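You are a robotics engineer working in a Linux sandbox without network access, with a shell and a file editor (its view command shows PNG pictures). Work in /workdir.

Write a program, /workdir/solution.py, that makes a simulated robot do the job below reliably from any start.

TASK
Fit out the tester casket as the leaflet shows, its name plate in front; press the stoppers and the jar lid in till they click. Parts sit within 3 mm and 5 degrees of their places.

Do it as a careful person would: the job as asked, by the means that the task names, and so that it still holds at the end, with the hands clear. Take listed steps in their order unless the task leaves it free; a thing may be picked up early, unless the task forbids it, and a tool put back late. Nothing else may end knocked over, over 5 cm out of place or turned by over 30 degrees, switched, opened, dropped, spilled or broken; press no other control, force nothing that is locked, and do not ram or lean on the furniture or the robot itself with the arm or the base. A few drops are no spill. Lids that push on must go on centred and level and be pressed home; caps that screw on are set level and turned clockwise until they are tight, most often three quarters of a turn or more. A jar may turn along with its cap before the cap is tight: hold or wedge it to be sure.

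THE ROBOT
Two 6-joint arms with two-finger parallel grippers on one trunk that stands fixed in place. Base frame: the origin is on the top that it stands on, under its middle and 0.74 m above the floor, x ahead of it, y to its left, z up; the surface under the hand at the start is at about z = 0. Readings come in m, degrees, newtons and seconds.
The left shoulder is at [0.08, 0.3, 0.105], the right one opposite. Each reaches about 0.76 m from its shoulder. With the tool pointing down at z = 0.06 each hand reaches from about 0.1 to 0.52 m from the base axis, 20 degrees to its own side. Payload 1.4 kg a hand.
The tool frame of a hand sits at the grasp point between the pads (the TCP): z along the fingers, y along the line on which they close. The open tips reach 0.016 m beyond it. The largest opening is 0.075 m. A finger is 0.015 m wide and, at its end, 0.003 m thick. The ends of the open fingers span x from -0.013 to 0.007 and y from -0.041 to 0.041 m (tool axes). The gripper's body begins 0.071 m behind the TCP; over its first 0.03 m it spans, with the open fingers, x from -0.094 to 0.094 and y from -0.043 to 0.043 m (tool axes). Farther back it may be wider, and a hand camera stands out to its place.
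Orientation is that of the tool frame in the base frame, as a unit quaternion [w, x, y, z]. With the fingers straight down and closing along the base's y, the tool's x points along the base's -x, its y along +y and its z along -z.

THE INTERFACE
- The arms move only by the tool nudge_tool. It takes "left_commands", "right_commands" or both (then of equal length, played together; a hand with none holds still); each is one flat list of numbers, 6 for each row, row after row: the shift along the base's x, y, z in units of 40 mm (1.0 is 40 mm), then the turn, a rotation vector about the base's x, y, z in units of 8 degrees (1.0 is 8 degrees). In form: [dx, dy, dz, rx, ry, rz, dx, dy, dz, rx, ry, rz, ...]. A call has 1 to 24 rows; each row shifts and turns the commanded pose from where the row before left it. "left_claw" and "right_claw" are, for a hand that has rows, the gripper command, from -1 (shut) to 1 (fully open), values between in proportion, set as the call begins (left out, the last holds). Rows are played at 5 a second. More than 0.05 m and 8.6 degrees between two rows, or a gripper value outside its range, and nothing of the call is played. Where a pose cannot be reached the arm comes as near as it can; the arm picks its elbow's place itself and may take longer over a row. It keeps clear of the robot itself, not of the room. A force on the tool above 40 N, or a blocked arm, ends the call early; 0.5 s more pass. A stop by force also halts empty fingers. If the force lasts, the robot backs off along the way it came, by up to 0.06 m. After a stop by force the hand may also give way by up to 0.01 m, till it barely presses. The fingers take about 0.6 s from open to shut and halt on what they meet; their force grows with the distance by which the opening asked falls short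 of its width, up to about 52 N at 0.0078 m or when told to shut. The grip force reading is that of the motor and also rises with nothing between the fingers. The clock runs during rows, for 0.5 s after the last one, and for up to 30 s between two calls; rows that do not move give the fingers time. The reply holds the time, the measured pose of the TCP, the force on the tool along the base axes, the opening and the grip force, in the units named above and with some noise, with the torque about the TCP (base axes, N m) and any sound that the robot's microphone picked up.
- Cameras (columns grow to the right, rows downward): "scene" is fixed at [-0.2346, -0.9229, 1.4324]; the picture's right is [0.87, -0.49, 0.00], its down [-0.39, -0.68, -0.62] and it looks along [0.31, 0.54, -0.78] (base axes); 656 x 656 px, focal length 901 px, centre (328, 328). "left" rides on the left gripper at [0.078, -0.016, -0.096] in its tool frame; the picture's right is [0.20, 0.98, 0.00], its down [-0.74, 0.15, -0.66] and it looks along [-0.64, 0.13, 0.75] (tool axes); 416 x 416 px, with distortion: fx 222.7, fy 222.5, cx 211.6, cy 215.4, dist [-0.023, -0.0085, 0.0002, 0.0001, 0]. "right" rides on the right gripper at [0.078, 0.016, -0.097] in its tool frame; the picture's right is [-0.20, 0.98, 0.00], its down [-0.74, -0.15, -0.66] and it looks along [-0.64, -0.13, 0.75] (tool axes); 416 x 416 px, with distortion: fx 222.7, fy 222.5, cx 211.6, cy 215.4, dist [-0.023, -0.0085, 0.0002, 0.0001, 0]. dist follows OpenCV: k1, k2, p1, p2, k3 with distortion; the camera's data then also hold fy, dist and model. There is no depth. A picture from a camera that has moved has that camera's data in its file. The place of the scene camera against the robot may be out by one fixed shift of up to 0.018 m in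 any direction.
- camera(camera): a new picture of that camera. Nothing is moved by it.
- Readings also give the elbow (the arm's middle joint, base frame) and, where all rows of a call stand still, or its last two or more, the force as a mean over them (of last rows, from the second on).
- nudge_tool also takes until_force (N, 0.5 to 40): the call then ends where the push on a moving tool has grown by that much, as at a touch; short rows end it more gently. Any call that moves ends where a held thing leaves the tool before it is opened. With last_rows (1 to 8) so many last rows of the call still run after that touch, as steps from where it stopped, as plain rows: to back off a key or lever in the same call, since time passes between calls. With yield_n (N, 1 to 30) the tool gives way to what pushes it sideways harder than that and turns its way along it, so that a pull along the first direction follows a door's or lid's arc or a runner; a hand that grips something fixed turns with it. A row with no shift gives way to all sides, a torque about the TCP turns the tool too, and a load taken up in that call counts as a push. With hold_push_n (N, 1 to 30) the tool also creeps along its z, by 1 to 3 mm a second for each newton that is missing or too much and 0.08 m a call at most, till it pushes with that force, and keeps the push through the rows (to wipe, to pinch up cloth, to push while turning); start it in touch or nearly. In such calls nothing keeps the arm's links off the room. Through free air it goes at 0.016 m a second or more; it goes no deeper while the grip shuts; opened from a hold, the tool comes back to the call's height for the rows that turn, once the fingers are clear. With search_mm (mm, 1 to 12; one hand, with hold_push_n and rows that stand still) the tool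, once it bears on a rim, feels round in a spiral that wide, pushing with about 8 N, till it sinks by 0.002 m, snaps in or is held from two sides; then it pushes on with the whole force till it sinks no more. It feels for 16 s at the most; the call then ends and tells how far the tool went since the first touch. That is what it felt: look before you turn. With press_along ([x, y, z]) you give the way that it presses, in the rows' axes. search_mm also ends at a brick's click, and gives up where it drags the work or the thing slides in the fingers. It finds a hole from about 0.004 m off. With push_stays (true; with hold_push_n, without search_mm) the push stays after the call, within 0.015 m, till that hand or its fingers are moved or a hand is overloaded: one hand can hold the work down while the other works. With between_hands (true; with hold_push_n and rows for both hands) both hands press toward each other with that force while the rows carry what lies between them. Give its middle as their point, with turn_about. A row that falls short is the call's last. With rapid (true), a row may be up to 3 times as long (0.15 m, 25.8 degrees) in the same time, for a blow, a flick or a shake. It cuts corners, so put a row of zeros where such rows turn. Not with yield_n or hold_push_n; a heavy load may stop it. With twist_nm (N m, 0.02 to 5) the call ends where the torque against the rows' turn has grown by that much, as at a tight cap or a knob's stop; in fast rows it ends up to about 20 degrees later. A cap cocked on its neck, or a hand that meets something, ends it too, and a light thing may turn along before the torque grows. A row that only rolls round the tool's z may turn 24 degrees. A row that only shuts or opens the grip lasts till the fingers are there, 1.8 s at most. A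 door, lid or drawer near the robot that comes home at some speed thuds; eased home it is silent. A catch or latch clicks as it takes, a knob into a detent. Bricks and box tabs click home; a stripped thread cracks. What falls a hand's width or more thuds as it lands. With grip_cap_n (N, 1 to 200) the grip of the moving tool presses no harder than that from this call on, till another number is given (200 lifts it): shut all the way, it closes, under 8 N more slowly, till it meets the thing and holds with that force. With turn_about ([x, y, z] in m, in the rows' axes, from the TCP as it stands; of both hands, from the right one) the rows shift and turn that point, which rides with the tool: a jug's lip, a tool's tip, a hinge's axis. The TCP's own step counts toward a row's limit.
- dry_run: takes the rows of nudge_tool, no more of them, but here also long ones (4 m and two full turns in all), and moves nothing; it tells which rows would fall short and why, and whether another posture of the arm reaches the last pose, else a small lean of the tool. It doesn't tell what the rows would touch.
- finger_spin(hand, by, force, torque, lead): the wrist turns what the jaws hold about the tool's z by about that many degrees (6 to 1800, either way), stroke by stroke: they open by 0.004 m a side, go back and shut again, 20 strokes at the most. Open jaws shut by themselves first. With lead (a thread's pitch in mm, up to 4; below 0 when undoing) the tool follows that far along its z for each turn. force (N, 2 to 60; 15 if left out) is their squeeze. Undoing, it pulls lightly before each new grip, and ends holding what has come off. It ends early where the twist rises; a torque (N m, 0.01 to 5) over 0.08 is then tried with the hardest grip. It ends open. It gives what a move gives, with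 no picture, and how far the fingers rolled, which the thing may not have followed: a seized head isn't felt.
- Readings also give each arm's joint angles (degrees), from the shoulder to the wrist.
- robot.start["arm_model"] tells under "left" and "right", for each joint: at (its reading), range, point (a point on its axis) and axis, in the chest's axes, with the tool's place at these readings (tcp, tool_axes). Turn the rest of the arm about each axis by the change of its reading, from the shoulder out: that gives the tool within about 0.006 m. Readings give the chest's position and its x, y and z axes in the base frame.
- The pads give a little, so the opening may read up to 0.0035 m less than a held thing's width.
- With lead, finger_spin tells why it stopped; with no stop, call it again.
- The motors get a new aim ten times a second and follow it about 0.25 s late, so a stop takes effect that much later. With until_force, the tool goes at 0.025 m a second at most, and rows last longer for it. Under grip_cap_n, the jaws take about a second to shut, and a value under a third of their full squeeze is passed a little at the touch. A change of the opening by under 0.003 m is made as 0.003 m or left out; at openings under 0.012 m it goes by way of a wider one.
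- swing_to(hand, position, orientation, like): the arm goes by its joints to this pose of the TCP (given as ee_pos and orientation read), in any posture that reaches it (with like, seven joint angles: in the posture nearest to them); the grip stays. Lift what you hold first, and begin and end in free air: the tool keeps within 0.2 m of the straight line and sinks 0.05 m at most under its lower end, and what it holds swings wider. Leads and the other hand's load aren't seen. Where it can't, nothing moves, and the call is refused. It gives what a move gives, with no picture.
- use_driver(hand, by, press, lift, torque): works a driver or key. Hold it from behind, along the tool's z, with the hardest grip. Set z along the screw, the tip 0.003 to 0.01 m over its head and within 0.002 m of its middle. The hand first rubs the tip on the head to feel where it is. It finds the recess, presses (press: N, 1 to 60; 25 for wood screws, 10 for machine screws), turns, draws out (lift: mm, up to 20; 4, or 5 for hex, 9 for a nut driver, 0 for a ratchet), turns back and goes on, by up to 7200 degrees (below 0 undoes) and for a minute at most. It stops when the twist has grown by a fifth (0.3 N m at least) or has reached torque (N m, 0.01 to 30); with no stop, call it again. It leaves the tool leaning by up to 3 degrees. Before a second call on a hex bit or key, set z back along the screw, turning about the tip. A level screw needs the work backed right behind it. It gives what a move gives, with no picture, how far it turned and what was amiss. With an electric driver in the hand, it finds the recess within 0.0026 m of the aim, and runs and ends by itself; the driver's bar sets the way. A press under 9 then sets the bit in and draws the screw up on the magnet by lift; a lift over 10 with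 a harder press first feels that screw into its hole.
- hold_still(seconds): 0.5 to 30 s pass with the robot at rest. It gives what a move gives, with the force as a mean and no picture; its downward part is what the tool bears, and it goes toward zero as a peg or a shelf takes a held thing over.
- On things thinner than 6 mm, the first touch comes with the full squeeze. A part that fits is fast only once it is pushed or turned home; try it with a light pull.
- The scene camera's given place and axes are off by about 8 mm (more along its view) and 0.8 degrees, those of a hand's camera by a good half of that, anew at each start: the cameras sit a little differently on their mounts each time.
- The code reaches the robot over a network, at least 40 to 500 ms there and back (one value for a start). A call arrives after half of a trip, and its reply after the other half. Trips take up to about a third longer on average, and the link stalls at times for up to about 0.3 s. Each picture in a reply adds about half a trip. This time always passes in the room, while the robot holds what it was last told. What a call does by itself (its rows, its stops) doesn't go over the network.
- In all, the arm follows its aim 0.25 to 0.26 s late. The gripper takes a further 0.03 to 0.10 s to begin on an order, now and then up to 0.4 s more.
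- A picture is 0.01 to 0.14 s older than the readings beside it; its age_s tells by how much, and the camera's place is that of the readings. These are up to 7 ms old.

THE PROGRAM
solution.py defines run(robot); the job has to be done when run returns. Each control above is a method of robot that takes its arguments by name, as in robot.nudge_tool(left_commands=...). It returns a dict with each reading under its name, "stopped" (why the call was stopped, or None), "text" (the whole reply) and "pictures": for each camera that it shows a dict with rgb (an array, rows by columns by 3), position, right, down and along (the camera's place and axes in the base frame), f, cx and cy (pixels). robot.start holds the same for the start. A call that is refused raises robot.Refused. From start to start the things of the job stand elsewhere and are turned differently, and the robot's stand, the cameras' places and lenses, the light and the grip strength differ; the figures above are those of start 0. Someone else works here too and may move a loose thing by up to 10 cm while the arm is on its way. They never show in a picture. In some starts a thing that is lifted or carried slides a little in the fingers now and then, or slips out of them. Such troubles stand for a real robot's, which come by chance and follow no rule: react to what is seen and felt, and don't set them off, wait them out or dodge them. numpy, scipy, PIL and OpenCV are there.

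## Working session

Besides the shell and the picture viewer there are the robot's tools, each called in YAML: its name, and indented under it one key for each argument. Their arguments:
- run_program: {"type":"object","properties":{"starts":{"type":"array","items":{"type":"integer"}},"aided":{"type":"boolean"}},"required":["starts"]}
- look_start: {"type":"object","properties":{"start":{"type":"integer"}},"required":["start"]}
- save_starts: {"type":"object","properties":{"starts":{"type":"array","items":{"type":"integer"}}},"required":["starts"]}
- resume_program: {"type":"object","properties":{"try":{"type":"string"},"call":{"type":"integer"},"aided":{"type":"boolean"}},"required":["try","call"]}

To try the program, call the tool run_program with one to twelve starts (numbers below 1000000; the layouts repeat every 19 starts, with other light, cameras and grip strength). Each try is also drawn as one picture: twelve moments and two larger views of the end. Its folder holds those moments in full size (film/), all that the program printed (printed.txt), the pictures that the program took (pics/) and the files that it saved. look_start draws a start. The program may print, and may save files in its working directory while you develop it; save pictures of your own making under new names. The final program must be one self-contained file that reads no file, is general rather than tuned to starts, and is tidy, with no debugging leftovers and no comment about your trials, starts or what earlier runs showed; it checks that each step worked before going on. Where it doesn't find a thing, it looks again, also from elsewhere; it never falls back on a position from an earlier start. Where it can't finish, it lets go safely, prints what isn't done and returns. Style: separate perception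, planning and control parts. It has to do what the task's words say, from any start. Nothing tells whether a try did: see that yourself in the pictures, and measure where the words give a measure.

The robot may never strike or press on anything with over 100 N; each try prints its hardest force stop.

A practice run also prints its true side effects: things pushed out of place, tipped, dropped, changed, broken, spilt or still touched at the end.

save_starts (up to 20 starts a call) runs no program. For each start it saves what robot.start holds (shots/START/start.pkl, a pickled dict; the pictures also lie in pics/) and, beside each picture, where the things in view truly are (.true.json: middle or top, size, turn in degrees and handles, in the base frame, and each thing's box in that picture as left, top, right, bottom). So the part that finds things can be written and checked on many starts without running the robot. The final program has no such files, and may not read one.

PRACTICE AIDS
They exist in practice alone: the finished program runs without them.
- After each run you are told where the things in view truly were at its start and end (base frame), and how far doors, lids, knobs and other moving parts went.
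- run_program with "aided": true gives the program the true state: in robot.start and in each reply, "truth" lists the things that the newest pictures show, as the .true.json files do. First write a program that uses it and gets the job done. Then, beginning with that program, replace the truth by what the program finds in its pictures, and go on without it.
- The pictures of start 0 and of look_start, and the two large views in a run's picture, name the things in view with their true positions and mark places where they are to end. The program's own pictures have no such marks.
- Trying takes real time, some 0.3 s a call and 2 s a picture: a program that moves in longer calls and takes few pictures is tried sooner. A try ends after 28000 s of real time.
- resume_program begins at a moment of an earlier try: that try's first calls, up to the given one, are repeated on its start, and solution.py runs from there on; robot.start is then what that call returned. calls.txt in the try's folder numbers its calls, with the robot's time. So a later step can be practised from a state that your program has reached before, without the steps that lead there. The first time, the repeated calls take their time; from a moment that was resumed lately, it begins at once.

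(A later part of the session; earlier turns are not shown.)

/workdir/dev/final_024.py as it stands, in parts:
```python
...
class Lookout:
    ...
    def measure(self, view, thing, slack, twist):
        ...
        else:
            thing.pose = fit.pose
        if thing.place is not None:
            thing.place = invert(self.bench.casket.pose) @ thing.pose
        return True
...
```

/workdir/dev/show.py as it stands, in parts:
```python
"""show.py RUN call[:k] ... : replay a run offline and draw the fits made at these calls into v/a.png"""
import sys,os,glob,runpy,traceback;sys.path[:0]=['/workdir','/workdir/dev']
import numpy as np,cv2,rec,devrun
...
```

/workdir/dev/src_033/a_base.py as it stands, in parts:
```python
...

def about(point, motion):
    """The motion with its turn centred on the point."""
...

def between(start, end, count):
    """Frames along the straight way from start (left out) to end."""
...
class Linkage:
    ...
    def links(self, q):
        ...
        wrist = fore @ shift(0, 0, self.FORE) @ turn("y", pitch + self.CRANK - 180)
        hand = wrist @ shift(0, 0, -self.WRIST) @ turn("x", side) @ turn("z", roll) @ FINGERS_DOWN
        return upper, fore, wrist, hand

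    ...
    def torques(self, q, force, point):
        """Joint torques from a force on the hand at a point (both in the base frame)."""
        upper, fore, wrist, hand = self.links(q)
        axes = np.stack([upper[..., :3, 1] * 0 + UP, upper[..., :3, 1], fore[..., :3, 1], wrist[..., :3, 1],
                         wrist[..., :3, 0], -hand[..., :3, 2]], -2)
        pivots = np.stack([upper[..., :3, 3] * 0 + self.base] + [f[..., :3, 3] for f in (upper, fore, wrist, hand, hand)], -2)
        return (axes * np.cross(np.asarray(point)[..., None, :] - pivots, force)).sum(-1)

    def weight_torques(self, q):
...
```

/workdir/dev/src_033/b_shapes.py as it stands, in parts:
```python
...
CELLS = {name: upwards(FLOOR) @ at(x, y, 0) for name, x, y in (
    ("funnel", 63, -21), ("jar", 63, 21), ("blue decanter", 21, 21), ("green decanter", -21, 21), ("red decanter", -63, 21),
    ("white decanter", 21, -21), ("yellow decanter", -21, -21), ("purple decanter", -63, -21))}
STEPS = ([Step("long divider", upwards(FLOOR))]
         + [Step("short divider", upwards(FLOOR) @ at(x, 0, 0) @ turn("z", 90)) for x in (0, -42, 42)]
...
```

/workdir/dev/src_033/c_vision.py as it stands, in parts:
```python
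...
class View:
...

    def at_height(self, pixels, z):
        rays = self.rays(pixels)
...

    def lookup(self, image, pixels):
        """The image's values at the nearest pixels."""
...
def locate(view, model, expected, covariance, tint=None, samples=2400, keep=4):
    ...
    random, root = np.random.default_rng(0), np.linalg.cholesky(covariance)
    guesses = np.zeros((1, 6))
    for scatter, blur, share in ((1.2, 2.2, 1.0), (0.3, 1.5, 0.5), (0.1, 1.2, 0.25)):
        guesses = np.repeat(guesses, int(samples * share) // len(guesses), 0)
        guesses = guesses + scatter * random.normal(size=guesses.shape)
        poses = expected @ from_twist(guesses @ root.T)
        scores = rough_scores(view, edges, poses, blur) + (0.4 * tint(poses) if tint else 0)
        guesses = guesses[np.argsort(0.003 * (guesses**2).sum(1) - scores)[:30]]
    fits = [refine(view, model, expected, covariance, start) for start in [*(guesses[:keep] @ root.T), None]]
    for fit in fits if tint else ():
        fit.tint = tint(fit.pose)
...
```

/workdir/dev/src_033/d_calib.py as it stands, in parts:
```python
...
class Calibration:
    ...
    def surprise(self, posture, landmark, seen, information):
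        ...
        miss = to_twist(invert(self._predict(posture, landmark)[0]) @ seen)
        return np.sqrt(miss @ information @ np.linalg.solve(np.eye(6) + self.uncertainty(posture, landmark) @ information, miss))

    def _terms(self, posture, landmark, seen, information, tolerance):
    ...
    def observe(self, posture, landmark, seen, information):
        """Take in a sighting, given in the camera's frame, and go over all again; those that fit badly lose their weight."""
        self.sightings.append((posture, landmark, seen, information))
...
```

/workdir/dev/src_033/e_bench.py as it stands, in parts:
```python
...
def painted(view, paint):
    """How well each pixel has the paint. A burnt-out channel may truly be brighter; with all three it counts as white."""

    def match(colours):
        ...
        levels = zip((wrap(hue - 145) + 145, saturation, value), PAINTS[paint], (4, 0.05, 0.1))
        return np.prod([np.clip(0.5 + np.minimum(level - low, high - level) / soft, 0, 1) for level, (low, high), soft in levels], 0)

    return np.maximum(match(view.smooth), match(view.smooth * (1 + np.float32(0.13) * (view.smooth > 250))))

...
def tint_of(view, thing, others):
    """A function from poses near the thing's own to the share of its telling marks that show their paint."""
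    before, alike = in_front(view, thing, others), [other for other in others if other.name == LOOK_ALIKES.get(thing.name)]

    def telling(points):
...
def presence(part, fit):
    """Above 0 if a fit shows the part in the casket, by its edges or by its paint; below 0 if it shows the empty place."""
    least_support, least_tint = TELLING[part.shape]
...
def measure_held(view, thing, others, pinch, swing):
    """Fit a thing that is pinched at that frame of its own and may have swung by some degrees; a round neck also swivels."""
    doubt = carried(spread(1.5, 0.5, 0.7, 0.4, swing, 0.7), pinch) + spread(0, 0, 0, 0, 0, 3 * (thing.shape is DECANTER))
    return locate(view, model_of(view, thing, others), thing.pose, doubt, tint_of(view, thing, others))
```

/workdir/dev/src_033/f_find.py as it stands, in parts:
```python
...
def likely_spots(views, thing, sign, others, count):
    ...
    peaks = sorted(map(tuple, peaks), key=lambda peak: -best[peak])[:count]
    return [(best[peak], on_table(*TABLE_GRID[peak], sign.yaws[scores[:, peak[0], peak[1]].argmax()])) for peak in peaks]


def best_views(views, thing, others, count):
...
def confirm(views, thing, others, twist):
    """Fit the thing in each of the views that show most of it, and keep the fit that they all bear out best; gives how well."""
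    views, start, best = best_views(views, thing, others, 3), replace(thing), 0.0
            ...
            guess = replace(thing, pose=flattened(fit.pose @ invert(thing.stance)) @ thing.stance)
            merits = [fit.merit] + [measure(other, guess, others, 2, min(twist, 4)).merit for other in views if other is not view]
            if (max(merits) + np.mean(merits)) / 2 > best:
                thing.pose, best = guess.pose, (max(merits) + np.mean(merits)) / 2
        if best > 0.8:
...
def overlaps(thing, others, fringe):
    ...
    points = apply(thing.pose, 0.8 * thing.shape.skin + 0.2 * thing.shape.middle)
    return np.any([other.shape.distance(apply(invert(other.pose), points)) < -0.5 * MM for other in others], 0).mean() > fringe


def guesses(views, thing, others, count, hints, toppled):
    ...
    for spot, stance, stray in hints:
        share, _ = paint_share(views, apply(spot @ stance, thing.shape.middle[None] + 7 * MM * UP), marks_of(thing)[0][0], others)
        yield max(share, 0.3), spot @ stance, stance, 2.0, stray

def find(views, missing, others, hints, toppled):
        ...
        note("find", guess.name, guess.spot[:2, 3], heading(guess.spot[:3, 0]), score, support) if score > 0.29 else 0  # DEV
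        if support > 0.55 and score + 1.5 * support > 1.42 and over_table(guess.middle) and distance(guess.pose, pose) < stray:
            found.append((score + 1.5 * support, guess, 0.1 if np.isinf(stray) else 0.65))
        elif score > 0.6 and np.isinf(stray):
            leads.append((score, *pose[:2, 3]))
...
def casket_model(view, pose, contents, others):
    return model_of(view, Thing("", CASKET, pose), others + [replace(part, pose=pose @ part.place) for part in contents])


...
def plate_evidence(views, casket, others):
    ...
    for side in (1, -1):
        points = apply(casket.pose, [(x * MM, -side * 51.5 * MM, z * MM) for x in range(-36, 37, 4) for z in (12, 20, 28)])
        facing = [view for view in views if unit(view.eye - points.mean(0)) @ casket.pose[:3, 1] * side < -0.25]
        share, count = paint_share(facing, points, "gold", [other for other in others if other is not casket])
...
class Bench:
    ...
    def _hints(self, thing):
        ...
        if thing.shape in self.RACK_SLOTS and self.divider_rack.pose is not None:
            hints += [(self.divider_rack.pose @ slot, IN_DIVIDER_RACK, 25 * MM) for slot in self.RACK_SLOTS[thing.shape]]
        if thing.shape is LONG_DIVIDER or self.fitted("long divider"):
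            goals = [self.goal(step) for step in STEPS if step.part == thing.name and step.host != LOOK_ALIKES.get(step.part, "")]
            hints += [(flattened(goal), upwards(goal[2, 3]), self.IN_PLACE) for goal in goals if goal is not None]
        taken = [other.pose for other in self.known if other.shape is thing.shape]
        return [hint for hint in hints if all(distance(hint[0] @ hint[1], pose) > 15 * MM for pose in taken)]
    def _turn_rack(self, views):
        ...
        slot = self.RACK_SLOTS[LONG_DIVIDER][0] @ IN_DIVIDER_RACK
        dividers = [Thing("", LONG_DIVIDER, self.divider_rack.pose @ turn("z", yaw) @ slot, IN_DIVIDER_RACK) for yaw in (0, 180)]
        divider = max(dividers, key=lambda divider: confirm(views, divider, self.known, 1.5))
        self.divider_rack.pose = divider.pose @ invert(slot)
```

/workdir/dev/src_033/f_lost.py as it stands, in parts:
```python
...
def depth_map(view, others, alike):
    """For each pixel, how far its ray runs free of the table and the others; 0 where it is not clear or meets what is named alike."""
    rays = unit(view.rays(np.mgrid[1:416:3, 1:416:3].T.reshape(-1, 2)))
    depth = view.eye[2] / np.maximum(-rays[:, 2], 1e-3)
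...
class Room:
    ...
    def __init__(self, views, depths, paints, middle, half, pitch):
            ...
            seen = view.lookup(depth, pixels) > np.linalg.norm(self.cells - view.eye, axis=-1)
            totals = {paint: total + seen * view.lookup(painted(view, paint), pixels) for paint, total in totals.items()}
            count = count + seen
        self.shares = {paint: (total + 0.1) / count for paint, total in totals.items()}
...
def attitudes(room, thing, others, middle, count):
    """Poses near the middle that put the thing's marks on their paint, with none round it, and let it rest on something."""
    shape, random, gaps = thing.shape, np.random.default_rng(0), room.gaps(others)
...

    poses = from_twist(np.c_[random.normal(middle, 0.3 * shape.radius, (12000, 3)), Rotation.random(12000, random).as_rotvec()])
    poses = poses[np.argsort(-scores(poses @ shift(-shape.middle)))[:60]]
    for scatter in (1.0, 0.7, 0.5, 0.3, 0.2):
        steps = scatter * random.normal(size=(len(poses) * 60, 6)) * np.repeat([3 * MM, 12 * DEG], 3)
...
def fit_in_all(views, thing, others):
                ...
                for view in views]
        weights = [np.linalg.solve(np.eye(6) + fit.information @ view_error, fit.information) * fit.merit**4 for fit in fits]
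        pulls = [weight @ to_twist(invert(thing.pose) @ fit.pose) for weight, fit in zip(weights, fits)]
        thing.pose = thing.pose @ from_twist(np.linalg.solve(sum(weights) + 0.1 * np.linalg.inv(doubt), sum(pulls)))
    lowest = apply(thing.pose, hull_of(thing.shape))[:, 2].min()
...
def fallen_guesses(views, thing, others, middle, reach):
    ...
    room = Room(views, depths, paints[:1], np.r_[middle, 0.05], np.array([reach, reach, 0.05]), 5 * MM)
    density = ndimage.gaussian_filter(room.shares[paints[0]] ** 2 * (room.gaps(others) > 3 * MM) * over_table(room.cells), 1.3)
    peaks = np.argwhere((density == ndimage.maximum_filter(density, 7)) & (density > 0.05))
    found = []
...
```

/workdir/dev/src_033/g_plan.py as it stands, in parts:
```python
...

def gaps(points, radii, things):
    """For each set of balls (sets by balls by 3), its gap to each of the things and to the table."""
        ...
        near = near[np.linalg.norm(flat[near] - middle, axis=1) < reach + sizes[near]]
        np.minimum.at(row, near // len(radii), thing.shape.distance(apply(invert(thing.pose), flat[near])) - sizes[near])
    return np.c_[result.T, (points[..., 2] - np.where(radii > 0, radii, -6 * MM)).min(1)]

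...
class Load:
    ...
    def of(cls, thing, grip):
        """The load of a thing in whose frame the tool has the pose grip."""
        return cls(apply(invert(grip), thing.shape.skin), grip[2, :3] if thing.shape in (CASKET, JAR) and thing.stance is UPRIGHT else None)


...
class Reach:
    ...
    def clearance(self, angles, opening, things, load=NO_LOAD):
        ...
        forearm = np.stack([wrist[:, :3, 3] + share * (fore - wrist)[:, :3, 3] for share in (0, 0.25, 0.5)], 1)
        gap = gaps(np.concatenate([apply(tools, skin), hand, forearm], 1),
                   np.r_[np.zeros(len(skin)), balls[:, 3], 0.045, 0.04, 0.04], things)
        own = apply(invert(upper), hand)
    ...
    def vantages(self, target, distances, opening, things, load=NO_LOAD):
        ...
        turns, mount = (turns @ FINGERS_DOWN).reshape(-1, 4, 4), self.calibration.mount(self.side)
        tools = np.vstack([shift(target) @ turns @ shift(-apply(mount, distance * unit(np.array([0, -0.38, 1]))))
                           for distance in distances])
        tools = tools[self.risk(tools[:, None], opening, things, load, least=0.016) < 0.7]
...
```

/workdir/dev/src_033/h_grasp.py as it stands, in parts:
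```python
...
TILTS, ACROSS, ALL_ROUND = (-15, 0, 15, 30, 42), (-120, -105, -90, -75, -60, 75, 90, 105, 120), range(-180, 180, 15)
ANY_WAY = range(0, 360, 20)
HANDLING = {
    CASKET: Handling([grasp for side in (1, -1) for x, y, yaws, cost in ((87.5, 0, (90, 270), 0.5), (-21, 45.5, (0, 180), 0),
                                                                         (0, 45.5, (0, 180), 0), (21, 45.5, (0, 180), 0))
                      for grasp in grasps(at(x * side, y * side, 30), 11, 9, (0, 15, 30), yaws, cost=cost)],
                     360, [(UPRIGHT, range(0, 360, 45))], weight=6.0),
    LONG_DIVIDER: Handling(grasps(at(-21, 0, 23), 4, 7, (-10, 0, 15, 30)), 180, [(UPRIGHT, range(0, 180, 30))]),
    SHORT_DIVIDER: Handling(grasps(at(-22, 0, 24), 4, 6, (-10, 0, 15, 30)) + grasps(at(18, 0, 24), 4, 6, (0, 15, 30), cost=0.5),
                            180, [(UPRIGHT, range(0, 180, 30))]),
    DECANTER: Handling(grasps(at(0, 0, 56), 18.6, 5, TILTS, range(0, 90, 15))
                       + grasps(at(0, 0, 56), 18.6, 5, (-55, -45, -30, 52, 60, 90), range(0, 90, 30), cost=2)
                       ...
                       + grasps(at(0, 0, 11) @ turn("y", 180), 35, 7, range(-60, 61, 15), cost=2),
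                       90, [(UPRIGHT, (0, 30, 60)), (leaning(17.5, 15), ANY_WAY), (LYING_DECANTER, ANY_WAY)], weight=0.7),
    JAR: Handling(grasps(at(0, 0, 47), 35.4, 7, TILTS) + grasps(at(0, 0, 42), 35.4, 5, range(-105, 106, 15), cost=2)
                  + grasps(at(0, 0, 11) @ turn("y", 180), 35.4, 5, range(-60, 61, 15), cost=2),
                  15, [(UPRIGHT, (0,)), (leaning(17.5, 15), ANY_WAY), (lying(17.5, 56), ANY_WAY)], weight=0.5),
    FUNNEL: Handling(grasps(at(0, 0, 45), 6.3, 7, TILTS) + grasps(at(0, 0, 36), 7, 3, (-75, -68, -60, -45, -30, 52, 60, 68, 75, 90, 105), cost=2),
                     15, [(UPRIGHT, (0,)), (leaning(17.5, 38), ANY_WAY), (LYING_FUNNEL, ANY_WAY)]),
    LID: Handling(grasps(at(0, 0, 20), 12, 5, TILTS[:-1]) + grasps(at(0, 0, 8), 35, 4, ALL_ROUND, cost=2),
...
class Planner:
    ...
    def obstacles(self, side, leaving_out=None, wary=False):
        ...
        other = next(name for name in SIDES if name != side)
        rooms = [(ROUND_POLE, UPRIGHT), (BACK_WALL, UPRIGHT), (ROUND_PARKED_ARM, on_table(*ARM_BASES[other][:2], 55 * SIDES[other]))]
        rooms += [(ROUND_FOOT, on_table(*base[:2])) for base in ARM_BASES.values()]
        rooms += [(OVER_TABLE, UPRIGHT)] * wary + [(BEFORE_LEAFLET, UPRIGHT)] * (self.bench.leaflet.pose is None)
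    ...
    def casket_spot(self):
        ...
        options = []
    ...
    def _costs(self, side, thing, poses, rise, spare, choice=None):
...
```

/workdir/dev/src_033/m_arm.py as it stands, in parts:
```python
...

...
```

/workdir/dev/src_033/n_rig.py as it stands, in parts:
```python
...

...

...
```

```bash
cd /workdir && cat > dev/tidy1.py <<'EOF'
import sys;sys.path.insert(0,'/workdir/dev')
from ed import *
# unused
cut('a_base.py','def about(','def between(','')
cut('c_vision.py','    def at_height(','    def lookup(','')
sub('a_base.py','''        pivots = np.stack([upper[..., :3, 3] * 0 + self.base] + [f[..., :3, 3] for f in (upper, fore, wrist, hand, hand)], -2)
''','''        pivots = np.stack([upper[..., :3, 3] * 0 + self.base]
                          + [link[..., :3, 3] for link in (upper, fore, wrist, hand, hand)], -2)
''')
sub('a_base.py','''        upper, fore, wrist, hand = self.links(q)
        torques = self.torques(''','''        _, fore, wrist, hand = self.links(q)
        torques = self.torques(''')
sub('b_shapes.py','''    ("funnel", 63, -21), ("jar", 63, 21), ("blue decanter", 21, 21), ("green decanter", -21, 21), ("red decanter", -63, 21),
''','''    ("funnel", 63, -21), ("jar", 63, 21),
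    ("blue decanter", 21, 21), ("green decanter", -21, 21), ("red decanter", -63, 21),
''')
sub('c_vision.py','''    guesses = np.zeros((1, 6))
    for scatter, blur, share in ((1.2, 2.2, 1.0), (0.3, 1.5, 0.5), (0.1, 1.2, 0.25)):
        guesses = np.repeat(guesses, int(samples * share) // len(guesses), 0)
        guesses = guesses + scatter * random.normal(size=guesses.shape)
        poses = expected @ from_twist(guesses @ root.T)
        scores = rough_scores(view, edges, poses, blur) + (0.4 * tint(poses) if tint else 0)
        guesses = guesses[np.argsort(0.003 * (guesses**2).sum(1) - scores)[:30]]
    fits = [refine(view, model, expected, covariance, start) for start in [*(guesses[:keep] @ root.T), None]]
''','''    trials = np.zeros((1, 6))
    for scatter, blur, share in ((1.2, 2.2, 1.0), (0.3, 1.5, 0.5), (0.1, 1.2, 0.25)):
        trials = np.repeat(trials, int(samples * share) // len(trials), 0)
        trials = trials + scatter * random.normal(size=trials.shape)
        poses = expected @ from_twist(trials @ root.T)
        scores = rough_scores(view, edges, poses, blur) + (0.4 * tint(poses) if tint else 0)
        trials = trials[np.argsort(0.003 * (trials**2).sum(1) - scores)[:30]]
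    fits = [refine(view, model, expected, covariance, start) for start in [*(trials[:keep] @ root.T), None]]
''')
sub('d_calib.py','''        return np.sqrt(miss @ information @ np.linalg.solve(np.eye(6) + self.uncertainty(posture, landmark) @ information, miss))
''','''        widening = np.eye(6) + self.uncertainty(posture, landmark) @ information
        return np.sqrt(miss @ information @ np.linalg.solve(widening, miss))
''')
sub('d_calib.py','Take in a sighting, given in the camera\'s frame, and go over all again; those that fit badly lose their weight.',"Take in a sighting, in the camera's frame, and go over all again; those that fit badly lose their weight.")
sub('e_bench.py','How well each pixel has the paint. A burnt-out channel may truly be brighter; with all three it counts as white.','How well each pixel has the paint. A burnt-out channel may truly be brighter; three of them count as white.')
sub('e_bench.py','''        return np.prod([np.clip(0.5 + np.minimum(level - low, high - level) / soft, 0, 1) for level, (low, high), soft in levels], 0)
''','''        return np.prod([np.clip(0.5 + np.minimum(level - low, high - level) / soft, 0, 1)
                        for level, (low, high), soft in levels], 0)
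''')
sub('e_bench.py','''    before, alike = in_front(view, thing, others), [other for other in others if other.name == LOOK_ALIKES.get(thing.name)]
''','''    before = in_front(view, thing, others)
    alike = [other for other in others if other.name == LOOK_ALIKES.get(thing.name)]
''')
sub('e_bench.py','Above 0 if a fit shows the part in the casket, by its edges or by its paint; below 0 if it shows the empty place.','Above 0 if a fit shows the part in the casket, by its edges or its paint; below 0 if it shows an empty place.')
sub('e_bench.py','''    """Fit a thing that is pinched at that frame of its own and may have swung by some degrees; a round neck also swivels."""
    doubt = carried(spread(1.5, 0.5, 0.7, 0.4, swing, 0.7), pinch) + spread(0, 0, 0, 0, 0, 3 * (thing.shape is DECANTER))
''','''    """Fit a thing that is pinched at that frame of its own and may have swung by some degrees."""
    swivel = 3 * (thing.shape is DECANTER)
    doubt = carried(spread(1.5, 0.5, 0.7, 0.4, swing, 0.7), pinch) + spread(0, 0, 0, 0, 0, swivel)
''')
sub('f_find.py','''    return [(best[peak], on_table(*TABLE_GRID[peak], sign.yaws[scores[:, peak[0], peak[1]].argmax()])) for peak in peaks]
''','''    return [(best[peak], on_table(*TABLE_GRID[peak], sign.yaws[scores[:, peak[0], peak[1]].argmax()]))
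            for peak in peaks]
''')
sub('f_find.py','Fit the thing in each of the views that show most of it, and keep the fit that they all bear out best; gives how well.','Fit the thing in the views that show most of it, and keep the fit that all bear out best; gives how well.')
sub('f_find.py','''            merits = [fit.merit] + [measure(other, guess, others, 2, min(twist, 4)).merit for other in views if other is not view]
''','''            merits = [fit.merit] + [measure(other, guess, others, 2, min(twist, 4)).merit
                                    for other in views if other is not view]
''')
sub('f_find.py','''    return np.any([other.shape.distance(apply(invert(other.pose), points)) < -0.5 * MM for other in others], 0).mean() > fringe
''','''    inside = [other.shape.distance(apply(invert(other.pose), points)) < -0.5 * MM for other in others]
    return np.any(inside, 0).mean() > fringe
''')
sub('f_find.py','''        share, _ = paint_share(views, apply(spot @ stance, thing.shape.middle[None] + 7 * MM * UP), marks_of(thing)[0][0], others)
''','''        point = apply(spot @ stance, thing.shape.middle[None] + 7 * MM * UP)
        share, _ = paint_share(views, point, marks_of(thing)[0][0], others)
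''')
sub('f_find.py','''        if support > 0.55 and score + 1.5 * support > 1.42 and over_table(guess.middle) and distance(guess.pose, pose) < stray:
            found.append((score + 1.5 * support, guess, 0.1 if np.isinf(stray) else 0.65))
''','''        worth = score + 1.5 * support
        if support > 0.55 and worth > 1.42 and over_table(guess.middle) and distance(guess.pose, pose) < stray:
            found.append((worth, guess, 0.1 if np.isinf(stray) else 0.65))
''')
sub('f_find.py','''    return model_of(view, Thing("", CASKET, pose), others + [replace(part, pose=pose @ part.place) for part in contents])
''','''    contents = [replace(part, pose=pose @ part.place) for part in contents]
    return model_of(view, Thing("", CASKET, pose), others + contents)
''')
sub('f_find.py','''        points = apply(casket.pose, [(x * MM, -side * 51.5 * MM, z * MM) for x in range(-36, 37, 4) for z in (12, 20, 28)])
''','''        points = apply(casket.pose, lattice(range(-36, 37, 4), [-side * 51.5], (12, 20, 28)))
''')
sub('f_find.py','''            hints += [(self.divider_rack.pose @ slot, IN_DIVIDER_RACK, 25 * MM) for slot in self.RACK_SLOTS[thing.shape]]
''','''            slots = self.RACK_SLOTS[thing.shape]
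            hints += [(self.divider_rack.pose @ slot, IN_DIVIDER_RACK, 25 * MM) for slot in slots]
''')
sub('f_find.py','''            goals = [self.goal(step) for step in STEPS if step.part == thing.name and step.host != LOOK_ALIKES.get(step.part, "")]
''','''            goals = [self.goal(step) for step in STEPS
                     if step.part == thing.name and step.host != LOOK_ALIKES.get(step.part, "")]
''')
sub('f_find.py','''        dividers = [Thing("", LONG_DIVIDER, self.divider_rack.pose @ turn("z", yaw) @ slot, IN_DIVIDER_RACK) for yaw in (0, 180)]
''','''        dividers = [Thing("", LONG_DIVIDER, self.divider_rack.pose @ turn("z", yaw) @ slot, IN_DIVIDER_RACK)
                    for yaw in (0, 180)]
''')
sub('f_lost.py','''    """For each pixel, how far its ray runs free of the table and the others; 0 where it is not clear or meets what is named alike."""
''','''    """For each pixel, how far its ray runs free of the table and the others.

    It is 0 where the picture is not clear, or where the ray meets the look-alike of that name.
    """
''')
sub('f_lost.py','''            totals = {paint: total + seen * view.lookup(painted(view, paint), pixels) for paint, total in totals.items()}
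''','''            for paint in totals:
                totals[paint] = totals[paint] + seen * view.lookup(painted(view, paint), pixels)
''')
sub('f_lost.py',"Poses near the middle that put the thing's marks on their paint, with none round it, and let it rest on something.","Poses near the middle in which the thing rests on something, its marks on their paint and none round it.")
sub('f_lost.py','''    poses = from_twist(np.c_[random.normal(middle, 0.3 * shape.radius, (12000, 3)), Rotation.random(12000, random).as_rotvec()])
''','''    poses = from_twist(np.c_[random.normal(middle, 0.3 * shape.radius, (12000, 3)),
                             Rotation.random(12000, random).as_rotvec()])
''')
sub('f_lost.py','''        weights = [np.linalg.solve(np.eye(6) + fit.information @ view_error, fit.information) * fit.merit**4 for fit in fits]
''','''        weights = [np.linalg.solve(np.eye(6) + fit.information @ view_error, fit.information) * fit.merit**4
                   for fit in fits]
''')
sub('f_lost.py','''    density = ndimage.gaussian_filter(room.shares[paints[0]] ** 2 * (room.gaps(others) > 3 * MM) * over_table(room.cells), 1.3)
''','''    free = (room.gaps(others) > 3 * MM) & over_table(room.cells)
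    density = ndimage.gaussian_filter(room.shares[paints[0]] ** 2 * free, 1.3)
''')
sub('g_plan.py','def gaps(points','def ball_gaps(points')
sub('g_plan.py','''        gap = gaps(np.concatenate([apply(tools, skin), hand, forearm], 1),
                   np.r_[''','''        gap = ball_gaps(np.concatenate([apply(tools, skin), hand, forearm], 1),
                        np.r_[''')
sub('g_plan.py','''        np.minimum.at(row, near // len(radii), thing.shape.distance(apply(invert(thing.pose), flat[near])) - sizes[near])
''','''        gaps = thing.shape.distance(apply(invert(thing.pose), flat[near])) - sizes[near]
        np.minimum.at(row, near // len(radii), gaps)
''')
sub('g_plan.py','''        return cls(apply(invert(grip), thing.shape.skin), grip[2, :3] if thing.shape in (CASKET, JAR) and thing.stance is UPRIGHT else None)
''','''        level = thing.shape in (CASKET, JAR) and thing.stance is UPRIGHT
        return cls(apply(invert(grip), thing.shape.skin), grip[2, :3] if level else None)
''')
sub('g_plan.py','''shift(-apply(mount, distance * unit(np.array([0, -0.38, 1]))))
                           for distance in distances])''','''shift(-apply(mount, away * unit(np.array([0, -0.38, 1]))))
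                           for away in distances])''')
sub('h_grasp.py','''    CASKET: Handling([grasp for side in (1, -1) for x, y, yaws, cost in ((87.5, 0, (90, 270), 0.5), (-21, 45.5, (0, 180), 0),
                                                                         (0, 45.5, (0, 180), 0), (21, 45.5, (0, 180), 0))
''','''    CASKET: Handling([grasp for side in (1, -1) for x, y, yaws, cost in CASKET_WALLS
''')
sub('h_grasp.py','''ANY_WAY = range(0, 360, 20)
''','''ANY_WAY = range(0, 360, 20)
CASKET_WALLS = [(87.5, 0, (90, 270), 0.5)] + [(x, 45.5, (0, 180), 0) for x in (-21, 0, 21)]  # x, y, yaws, cost
''')
sub('h_grasp.py','''grasps(at(-22, 0, 24), 4, 6, (-10, 0, 15, 30)) + grasps(at(18, 0, 24), 4, 6, (0, 15, 30), cost=0.5),
''','''grasps(at(-22, 0, 24), 4, 6, (-10, 0, 15, 30))
                            + grasps(at(18, 0, 24), 4, 6, (0, 15, 30), cost=0.5),
''')
sub('h_grasp.py','''(LYING_DECANTER, ANY_WAY)], weight=0.7),''','''(LYING_DECANTER, ANY_WAY)],
                       weight=0.7),''')
sub('h_grasp.py','''grasps(at(0, 0, 45), 6.3, 7, TILTS) + grasps(''','''grasps(at(0, 0, 45), 6.3, 7, TILTS)
                     + grasps(''')
sub('h_grasp.py','''        rooms = [(ROUND_POLE, UPRIGHT), (BACK_WALL, UPRIGHT), (ROUND_PARKED_ARM,''','''        rooms = [(ROUND_POLE, UPRIGHT), (BACK_WALL, UPRIGHT),
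                 (ROUND_PARKED_ARM,''')
sub('h_grasp.py','Where the casket is to stand, in reach of both hands with its plate to the robot, and the parts in the way.','Where the casket is to stand, in reach of both hands, its plate to the robot; and the parts in the way.')
sub('h_grasp.py','''            costs[fair] = self.reaches[side].risk(rows, width + spare, self.obstacles(side, thing), shut, 0.4 * (spare - 7 * MM))
''','''            costs[fair] = self.reaches[side].risk(rows, width + spare, self.obstacles(side, thing), shut,
                                                  least=0.4 * (spare - 7 * MM))
''')
sub('h_grasp.py','''        """For each pose of rest, the least cost of one more carry: to the goal, or else one that can stand the thing up."""
        grasps, costs = HANDLING[thing.shape].grasps, []
        for side in SIDES:
            puts = np.array([grasp.cost if goal is not None or grasp.tilt < 70 else np.inf for grasp in grasps])
            puts = puts if goal is None else puts + self._costs(side, thing, goal[None], rise, spare)[0][:, 0]
            choice = [grasp for grasp, cost in zip(grasps, puts) if np.isfinite(cost)]
''','''        """For each pose of rest, the least cost of one more carry: to the goal, or else one that stands it up."""
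        known, costs = HANDLING[thing.shape].grasps, []
        for side in SIDES:
            puts = np.array([grasp.cost if goal is not None or grasp.tilt < 70 else np.inf for grasp in known])
            puts = puts if goal is None else puts + self._costs(side, thing, goal[None], rise, spare)[0][:, 0]
            choice = [grasp for grasp, cost in zip(known, puts) if np.isfinite(cost)]
''')
sub('h_grasp.py','''                onward = self._onward(thing, spots @ settled(stance), None if rank else goal, rise, spare) if carries else ()
''','''                if not carries:
                    continue
                onward = self._onward(thing, spots @ settled(stance), None if rank else goal, rise, spare)
''')
sub('m_arm.py','''        with contextlib.suppress(self.robot.Refused):
            self._take(self.robot.swing_to(hand=self.side, position=tool[:3, 3].tolist(),
                                           orientation=np.roll(Rotation.from_matrix(tool[:3, :3]).as_quat(), 1).tolist(),
''','''        orientation = np.roll(Rotation.from_matrix(tool[:3, :3]).as_quat(), 1)
        with contextlib.suppress(self.robot.Refused):
            self._take(self.robot.swing_to(hand=self.side, position=tool[:3, 3].tolist(),
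                                           orientation=orientation.tolist(),
''')
sub('n_rig.py',''' @ FINGERS_DOWN for side, sign in SIDES.items()}''',''' @ FINGERS_DOWN
               for side, sign in SIDES.items()}''')
sub('n_rig.py','''        try:
            way = self.reach.route(self.arm.angles, angles, self.arm.opening, self.obstacles(bool(self.bench.missing)), self.load)
        except Stuck:
            way = self.reach.route(self.arm.angles, angles, self.arm.opening, self.obstacles(), self.load)
        self.arm.swing(way, pace=0.6 if self.hold else 1.0)
''','''        arm, wary = self.arm, bool(self.bench.missing)
        try:
            way = self.reach.route(arm.angles, angles, arm.opening, self.obstacles(wary), self.load)
        except Stuck:
            way = self.reach.route(arm.angles, angles, arm.opening, self.obstacles(), self.load)
        arm.swing(way, pace=0.6 if self.hold else 1.0)
''')
sub('n_rig.py','''(0.55, 0.3), (0.45, 0.5), (0.2, 0.5), (0.22, 0.2), (0.1, 0.08)])''','''(0.55, 0.3),
                       (0.45, 0.5), (0.2, 0.5), (0.22, 0.2), (0.1, 0.08)])''')
sub('n_rig.py','''        spots = self.SURVEY * [1, SIDES[self.rig.arm.side]] + 0.003 * scatter * self.random.normal(size=self.SURVEY.shape)
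        views = self._look_round(spots, self.FAR, scatter)
''','''        strays = 0.003 * scatter * self.random.normal(size=self.SURVEY.shape)
        views = self._look_round(self.SURVEY * [1, SIDES[self.rig.arm.side]] + strays, self.FAR, scatter)
''')
sub('n_rig.py','''            view.pose, view.table_colour = self.calibration.camera(view.posture), self.rig.arms[view.posture.side].table_colour
''','''            view.pose = self.calibration.camera(view.posture)
            view.table_colour = self.rig.arms[view.posture.side].table_colour
''')
sub('n_rig.py','''            fit = max(fit, spot_casket(view, before, contents, others), key=lambda fit: fit.support * (fit.count >= 120))
''','''            anywhere = spot_casket(view, before, contents, others)
            fit = max(fit, anywhere, key=lambda fit: fit.support * (fit.count >= 120))
''')
sub('n_rig.py',"Turn the casket's frame so that the name plate is on its -y side, looking further if the views leave doubt.","Turn the casket's frame so that the name plate is on its -y side, looking further while there is doubt.")
sub('n_rig.py','''                    thing.pose, thing.stance, thing.fallen = guess.pose, invert(shift(guess.middle * [1, 1, 0])) @ guess.pose, True
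''','''                    thing.pose, thing.fallen = guess.pose, True
                    thing.stance = invert(shift(guess.middle * [1, 1, 0])) @ guess.pose
''')
sub('n_rig.py','''            thing.pose, thing.place = fit.pose, None if thing.place is None else invert(self.bench.casket.pose) @ fit.pose
''','''            thing.pose = fit.pose
            thing.place = None if thing.place is None else invert(self.bench.casket.pose) @ fit.pose
''')
sub('n_rig.py','Those of the parts that are not in the casket as believed; it looks from other places while there is doubt.','Those of the parts that are not in the casket as believed; it looks from elsewhere while there is doubt.')
sub('p_hand.py','''        if thing.place is None and not self._sighted(self.lookout.look_closely(thing.middle[:2], scatter=scatter), move, 5, 6):
            return
''','''        if thing.place is None:
            view = self.lookout.look_closely(thing.middle[:2], scatter=scatter)
            if not self._sighted(view, move, 5, 6):
                return
''')
sub('p_hand.py','''        arm.force, arm.force_point = -HANDLING[hold.thing.shape].weight, apply(invert(hold.grip), hold.thing.shape.middle)
''','''        arm.force = -HANDLING[hold.thing.shape].weight
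        arm.force_point = apply(invert(hold.grip), hold.thing.shape.middle)
''')
sub('p_hand.py','From just over a mouth that lies so far above the aim, lower the held part by up to the depth; gives how deep it got.','Lower the held part by up to the depth into a mouth that lies so far over the aim; gives how deep it got.')
sub('p_hand.py','Lead the held part to the pose and bear straight down on it; a soft arm would push aslant if merely sent deeper.','Lead the held part to the pose and bear straight down; a soft arm that is just sent deeper pushes aslant.')
sub('p_hand.py','''                if not along[0] < felt[self.ALONG] < along[1] or felt[self.DEEP:self.DEEP + corner].min(initial=9) < self.CAUGHT:
''','''                first_is_out = corner == 1 and felt[self.DEEP] < self.CAUGHT
                if first_is_out or not along[0] < felt[self.ALONG] < along[1]:
''')
sub('q_job.py','A carry for the first of the things that has one. If none has, things may not be where they are believed to be.','A carry for the first of the things that has one. If none has, they are measured anew for the next try.')
sub('q_job.py','Carry the held part over its place, drawn back so as not to hide a host, and measure casket, host and grip.','Carry the held part over its place, drawn back so as not to hide a host; measure casket, host and grip.')
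sub('q_job.py','''            if part.pose is not None and distance(part.pose, self._goal(step)) < Bench.IN_PLACE and tilt_of(part.pose) < 6:
''','''            upright = part.pose is not None and tilt_of(part.pose) < 6
            if upright and distance(part.pose, self._goal(step)) < Bench.IN_PLACE:
''')
sub('q_job.py','''            move = self._take_for(self.bench.loose(step.part), upwards(step.catch) @ self._goal(step), height - step.catch)
''','''            caught = upwards(step.catch) @ self._goal(step)
            move = self._take_for(self.bench.loose(step.part), caught, height - step.catch)
''')
sub('q_job.py','''self.lookout.get_bearings, 3), ("name plate to the front", self.place_casket, 5),
''','''self.lookout.get_bearings, 3),
                  ("name plate to the front", self.place_casket, 5),
''')
EOF
python3 dev/tidy1.py && python3 build.py final && python3 dev/lint.py; grep -n "at_height\|about(" dev/*.py | grep -v tidy1 | head; awk 'length>120 && !/# DEV/ {print FILENAME":"FNR":"$0}' src/*.py; sed -n '/^def replay/,$p' dev/show.py | head -40; cat dev/rec.py
```

```text
unused ['_']
unused local likely_spots {'score'}
2701 lines; >120: 0 >130: 0 max 120
[]
dev/b9.py:3:c,e=v.at_height([[189,195.5],[182,0]],0.0);u=unit(e-c);r=v.rays([[0,222]])[0];p=v.eye+r*((c-v.eye)@u)/(r@u);w=unit(p-c);print(c,u,w,np.degrees(np.arccos(w[2])))
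dev/final_024.py:102:def about(point, motion):
dev/final_024.py:415:    def at_height(self, pixels, z):
dev/s9.py:16:        T=about([-.044,0,-.05],from_twist(x[8+6*i:14+6*i]));px,n=edge_pixels(v,both_fingers(edges(x),v.w),T);o,c=seek_edges(v,px,n,2);D.append((px+o[:,None]*n,n,c>.1))
dev/s9.py:20:            T=about([-.044,0,-.05],from_twist(x[8+6*i:14+6*i]));R.append((((v.project(apply(T,both_fingers(edges(x),v.w)[:,:3]))-m)*n).sum(1)*k)/.6)
dev/u2.py:21:            T=about(L[h].base,from_twist(x[24:30]))@L[h].forward(q+dq)@from_twist(x[30:36])@X0@from_twist(x[18:24])
dev/u2.py:28:            T0=shift(P)@FINGERS_DOWN;q0=L[h].inverse(T0);T=about(L[h].base,from_twist(x[24:30]))@L[h].forward(q0+x[:6]+x[6:12]*L[h].weight_torques(q0));print('     ',P,((T[:3,3]-P)*1e3).round(1),(to_twist(T@invert(T0))[3:]/DEG).round(1),end='')
def replay(run,stop,first=None,hook=None,prog=None):
    os.makedirs('/tmp/rp',exist_ok=True);os.chdir('/tmp/rp')
    src=open(prog or f'/workdir/runs/{run}/solution.py').read().split('\nimport sys;sys.path')[0]
    import types;M=types.ModuleType('sol');sys.modules['sol']=M;G=M.__dict__;exec(compile(src,'sol','exec'),G)
    r=rec.Replay(run,stop+1)
    if hook: hook(G,r)
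    states=sorted(p for p in glob.glob(f'/workdir/runs/{run}/state*.pkl') if int(p[-8:-4])<=(first or stop)-1)
    try:
        if states:
            job,r.n=devrun.restore(G,r,states[-1].split('/runs/')[1]);(len(states)==1 and job._persist(job.place_casket,5));job._persist(job.fit_out,12)
        else: G['run'](r)
    except BaseException as e:
        if not isinstance(e,rec.End): traceback.print_exc(limit=-3)
        elif 'diverged' in str(e): print(e)
        tb=e.__traceback__;L={}
        while tb: L[tb.tb_frame.f_code.co_name]=tb.tb_frame.f_locals;tb=tb.tb_next
        return G,L
    return G,{}
def crop(view,layers,size=380,text='',k=None):
    P=np.vstack([p for p,c in layers if len(p)] or [np.array([[0,0],[415,345]])]);c=(P.min(0)+P.max(0))/2;k=k or max(np.ptp(P,axis=0).max()/2+12,30);k=min(k,208)
    c=np.clip(c,k,416-k);S=size/(2*k);A=np.array([[-S,0,S*(c[0]+k)],[0,-S,S*(c[1]+k)]])
    im=cv2.warpAffine(np.ascontiguousarray(view.rgb),A,(size,size),flags=cv2.INTER_CUBIC)
    for p,col in layers:
        for q in p@A[:,:2].T+A[:,2]: cv2.circle(im,(int(q[0]*16),int(q[1]*16)),16,col,-1,cv2.LINE_AA,4)
    cv2.putText(im,text,(3,13),0,.45,(0,0,255),1);return im
def grid(ims,n=3,path='/workdir/v/a.png'):
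    ims=list(ims);n=min(n,len(ims));ims+=[ims[0]*0]*(-len(ims)%n)
    cv2.imwrite(path,np.ascontiguousarray(np.vstack([np.hstack(ims[i:i+n]) for i in range(0,len(ims),n)])[...,::-1]))
if __name__=='__main__':
    if os.path.exists('/workdir/v/a.png'): os.remove('/workdir/v/a.png')
    run=sys.argv[1];want=[tuple(map(int,a.split(':'))) for a in sys.argv[2:]];calls=[w[0] for w in want];ims=[];cnt={}
    def hook(G,r):
        loc=G['locate']
        def locate(view,model,expected,cov,*a,**k):
            f=loc(view,model,expected,cov,*a,**k);i=cnt[r.n]=cnt.get(r.n,-1)+1
            if (r.n,) in want or (r.n,i) in want:
                e=model(f.pose)[:,:3];p=view.project(G['apply'](f.pose,e));p=p[view.lookup(view.clear,p)]
                ims.append(crop(view,[(p,(0,255,0))],text=f'{r.n}:{i} {f.support:.2f}'))
            return f
        G['locate']=locate
import pickle,cv2,numpy as np,time
def pack(r):
    r=dict(r)
    if r.get('pictures'): r['pictures']={k:dict(p,rgb=cv2.imencode('.png',np.asarray(p['rgb']),[cv2.IMWRITE_PNG_COMPRESSION,1])[1]) for k,p in r['pictures'].items()}
    return r
def unpack(r):
    r=dict(r)
    if r.get('pictures'): r['pictures']={k:dict(p,rgb=cv2.imdecode(p['rgb'],1)) for k,p in r['pictures'].items()}
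    return r
class Rec:
    def __init__(s,robot):
        s._r=robot;s.start=robot.start;s.Refused=robot.Refused;s._f=open('rec.pkl','wb');s.n=0;s._put(('start',{},pack(robot.start)));s.truth=robot.start.get('truth');s.time=0
    def _put(s,x): pickle.dump(x,s._f);s._f.flush()
    def __getattr__(s,name):
        def call(**kw):
            r=getattr(s._r,name)(**kw);s.n+=1;s._put((name,kw,pack(r)))
            if r.get('truth'): s.truth=r['truth']
            s.time=r.get('time_s',s.time)
            return r
        return call
def load(run):
    out=[]
    with open(f'/workdir/runs/{run}/rec.pkl','rb') as f:
        while True:
            try: out.append(pickle.load(f))
            except Exception: return out
class End(BaseException): pass
class Replay:
    class Refused(Exception): pass
    def __init__(s,run,stop=None): s.log=load(run)[:stop];s.start=unpack(s.log[0][2]);s.n=0;s.truth=s.start.get('truth');s.time=0
    def __getattr__(s,name):
        def call(**kw):
            s.n+=1
            if s.n>=len(s.log): raise End('end of record')
            if s.log[s.n][0]!=name: raise End(f'diverged at {s.n}: {name} vs {s.log[s.n][0]}')
            r=unpack(s.log[s.n][2])
            if r.get('truth'): s.truth=r['truth']
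            s.time=r.get('time_s',s.time)
            return r
        return call
```

```bash
cd /workdir && export OMP_NUM_THREADS=1 OPENBLAS_NUM_THREADS=1 && cat > dev/same.py <<'EOF'
# replay a recorded run with a program; report first call whose arguments differ from the record
import sys,types,numpy as np,time
sys.path.insert(0,'/workdir/dev');import rec
prog,run=sys.argv[1:3]
M=types.ModuleType('sol');sys.modules['sol']=M;exec(compile(open(prog).read().split('\nimport sys;sys.path')[0],'sol','exec'),M.__dict__)
class R(rec.Replay):
    worst=0
    def __getattr__(s,name):
        f=rec.Replay.__getattr__(s,name)
        def call(**kw):
            r=f(**kw);old=s.log[s.n][1]
            for k,v in kw.items():
                if isinstance(v,list):
                    if len(v)!=len(old.get(k,())) or np.abs(np.array(v)-old[k]).max()>1e-3: raise rec.End(f'args differ at {s.n} {name} {k}')
            return r
        return call
r=R(run);t=time.process_time()
try: M.run(r);print('ran to end',r.n,len(r.log))
except rec.End as e: print(e,len(r.log))
print('cpu',round(time.process_time()-t))
EOF
for s in 159 161; do (timeout 550 python3 dev/same.py solution.py 032_start$s > /tmp/s$s.txt 2>&1 &) ; done; sleep 150; cat /tmp/s159.txt /tmp/s161.txt
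```

```text
Done: the casket is fitted out, and the stoppers and the lid have clicked.
ran to end 1107 1108
cpu 133
Done: the casket is fitted out, and the stoppers and the lid have clicked.
ran to end 1074 1075
cpu 139
```

```bash
cd /workdir && cp solution.py dev/final_034.py && df -h . | tail -1 && free -m | head -2
```

```text
/dev/vda        252G   13G   70G  15% /
               total        used        free      shared  buff/cache   available
Mem:            3984         394        3412          13         444        3590
```

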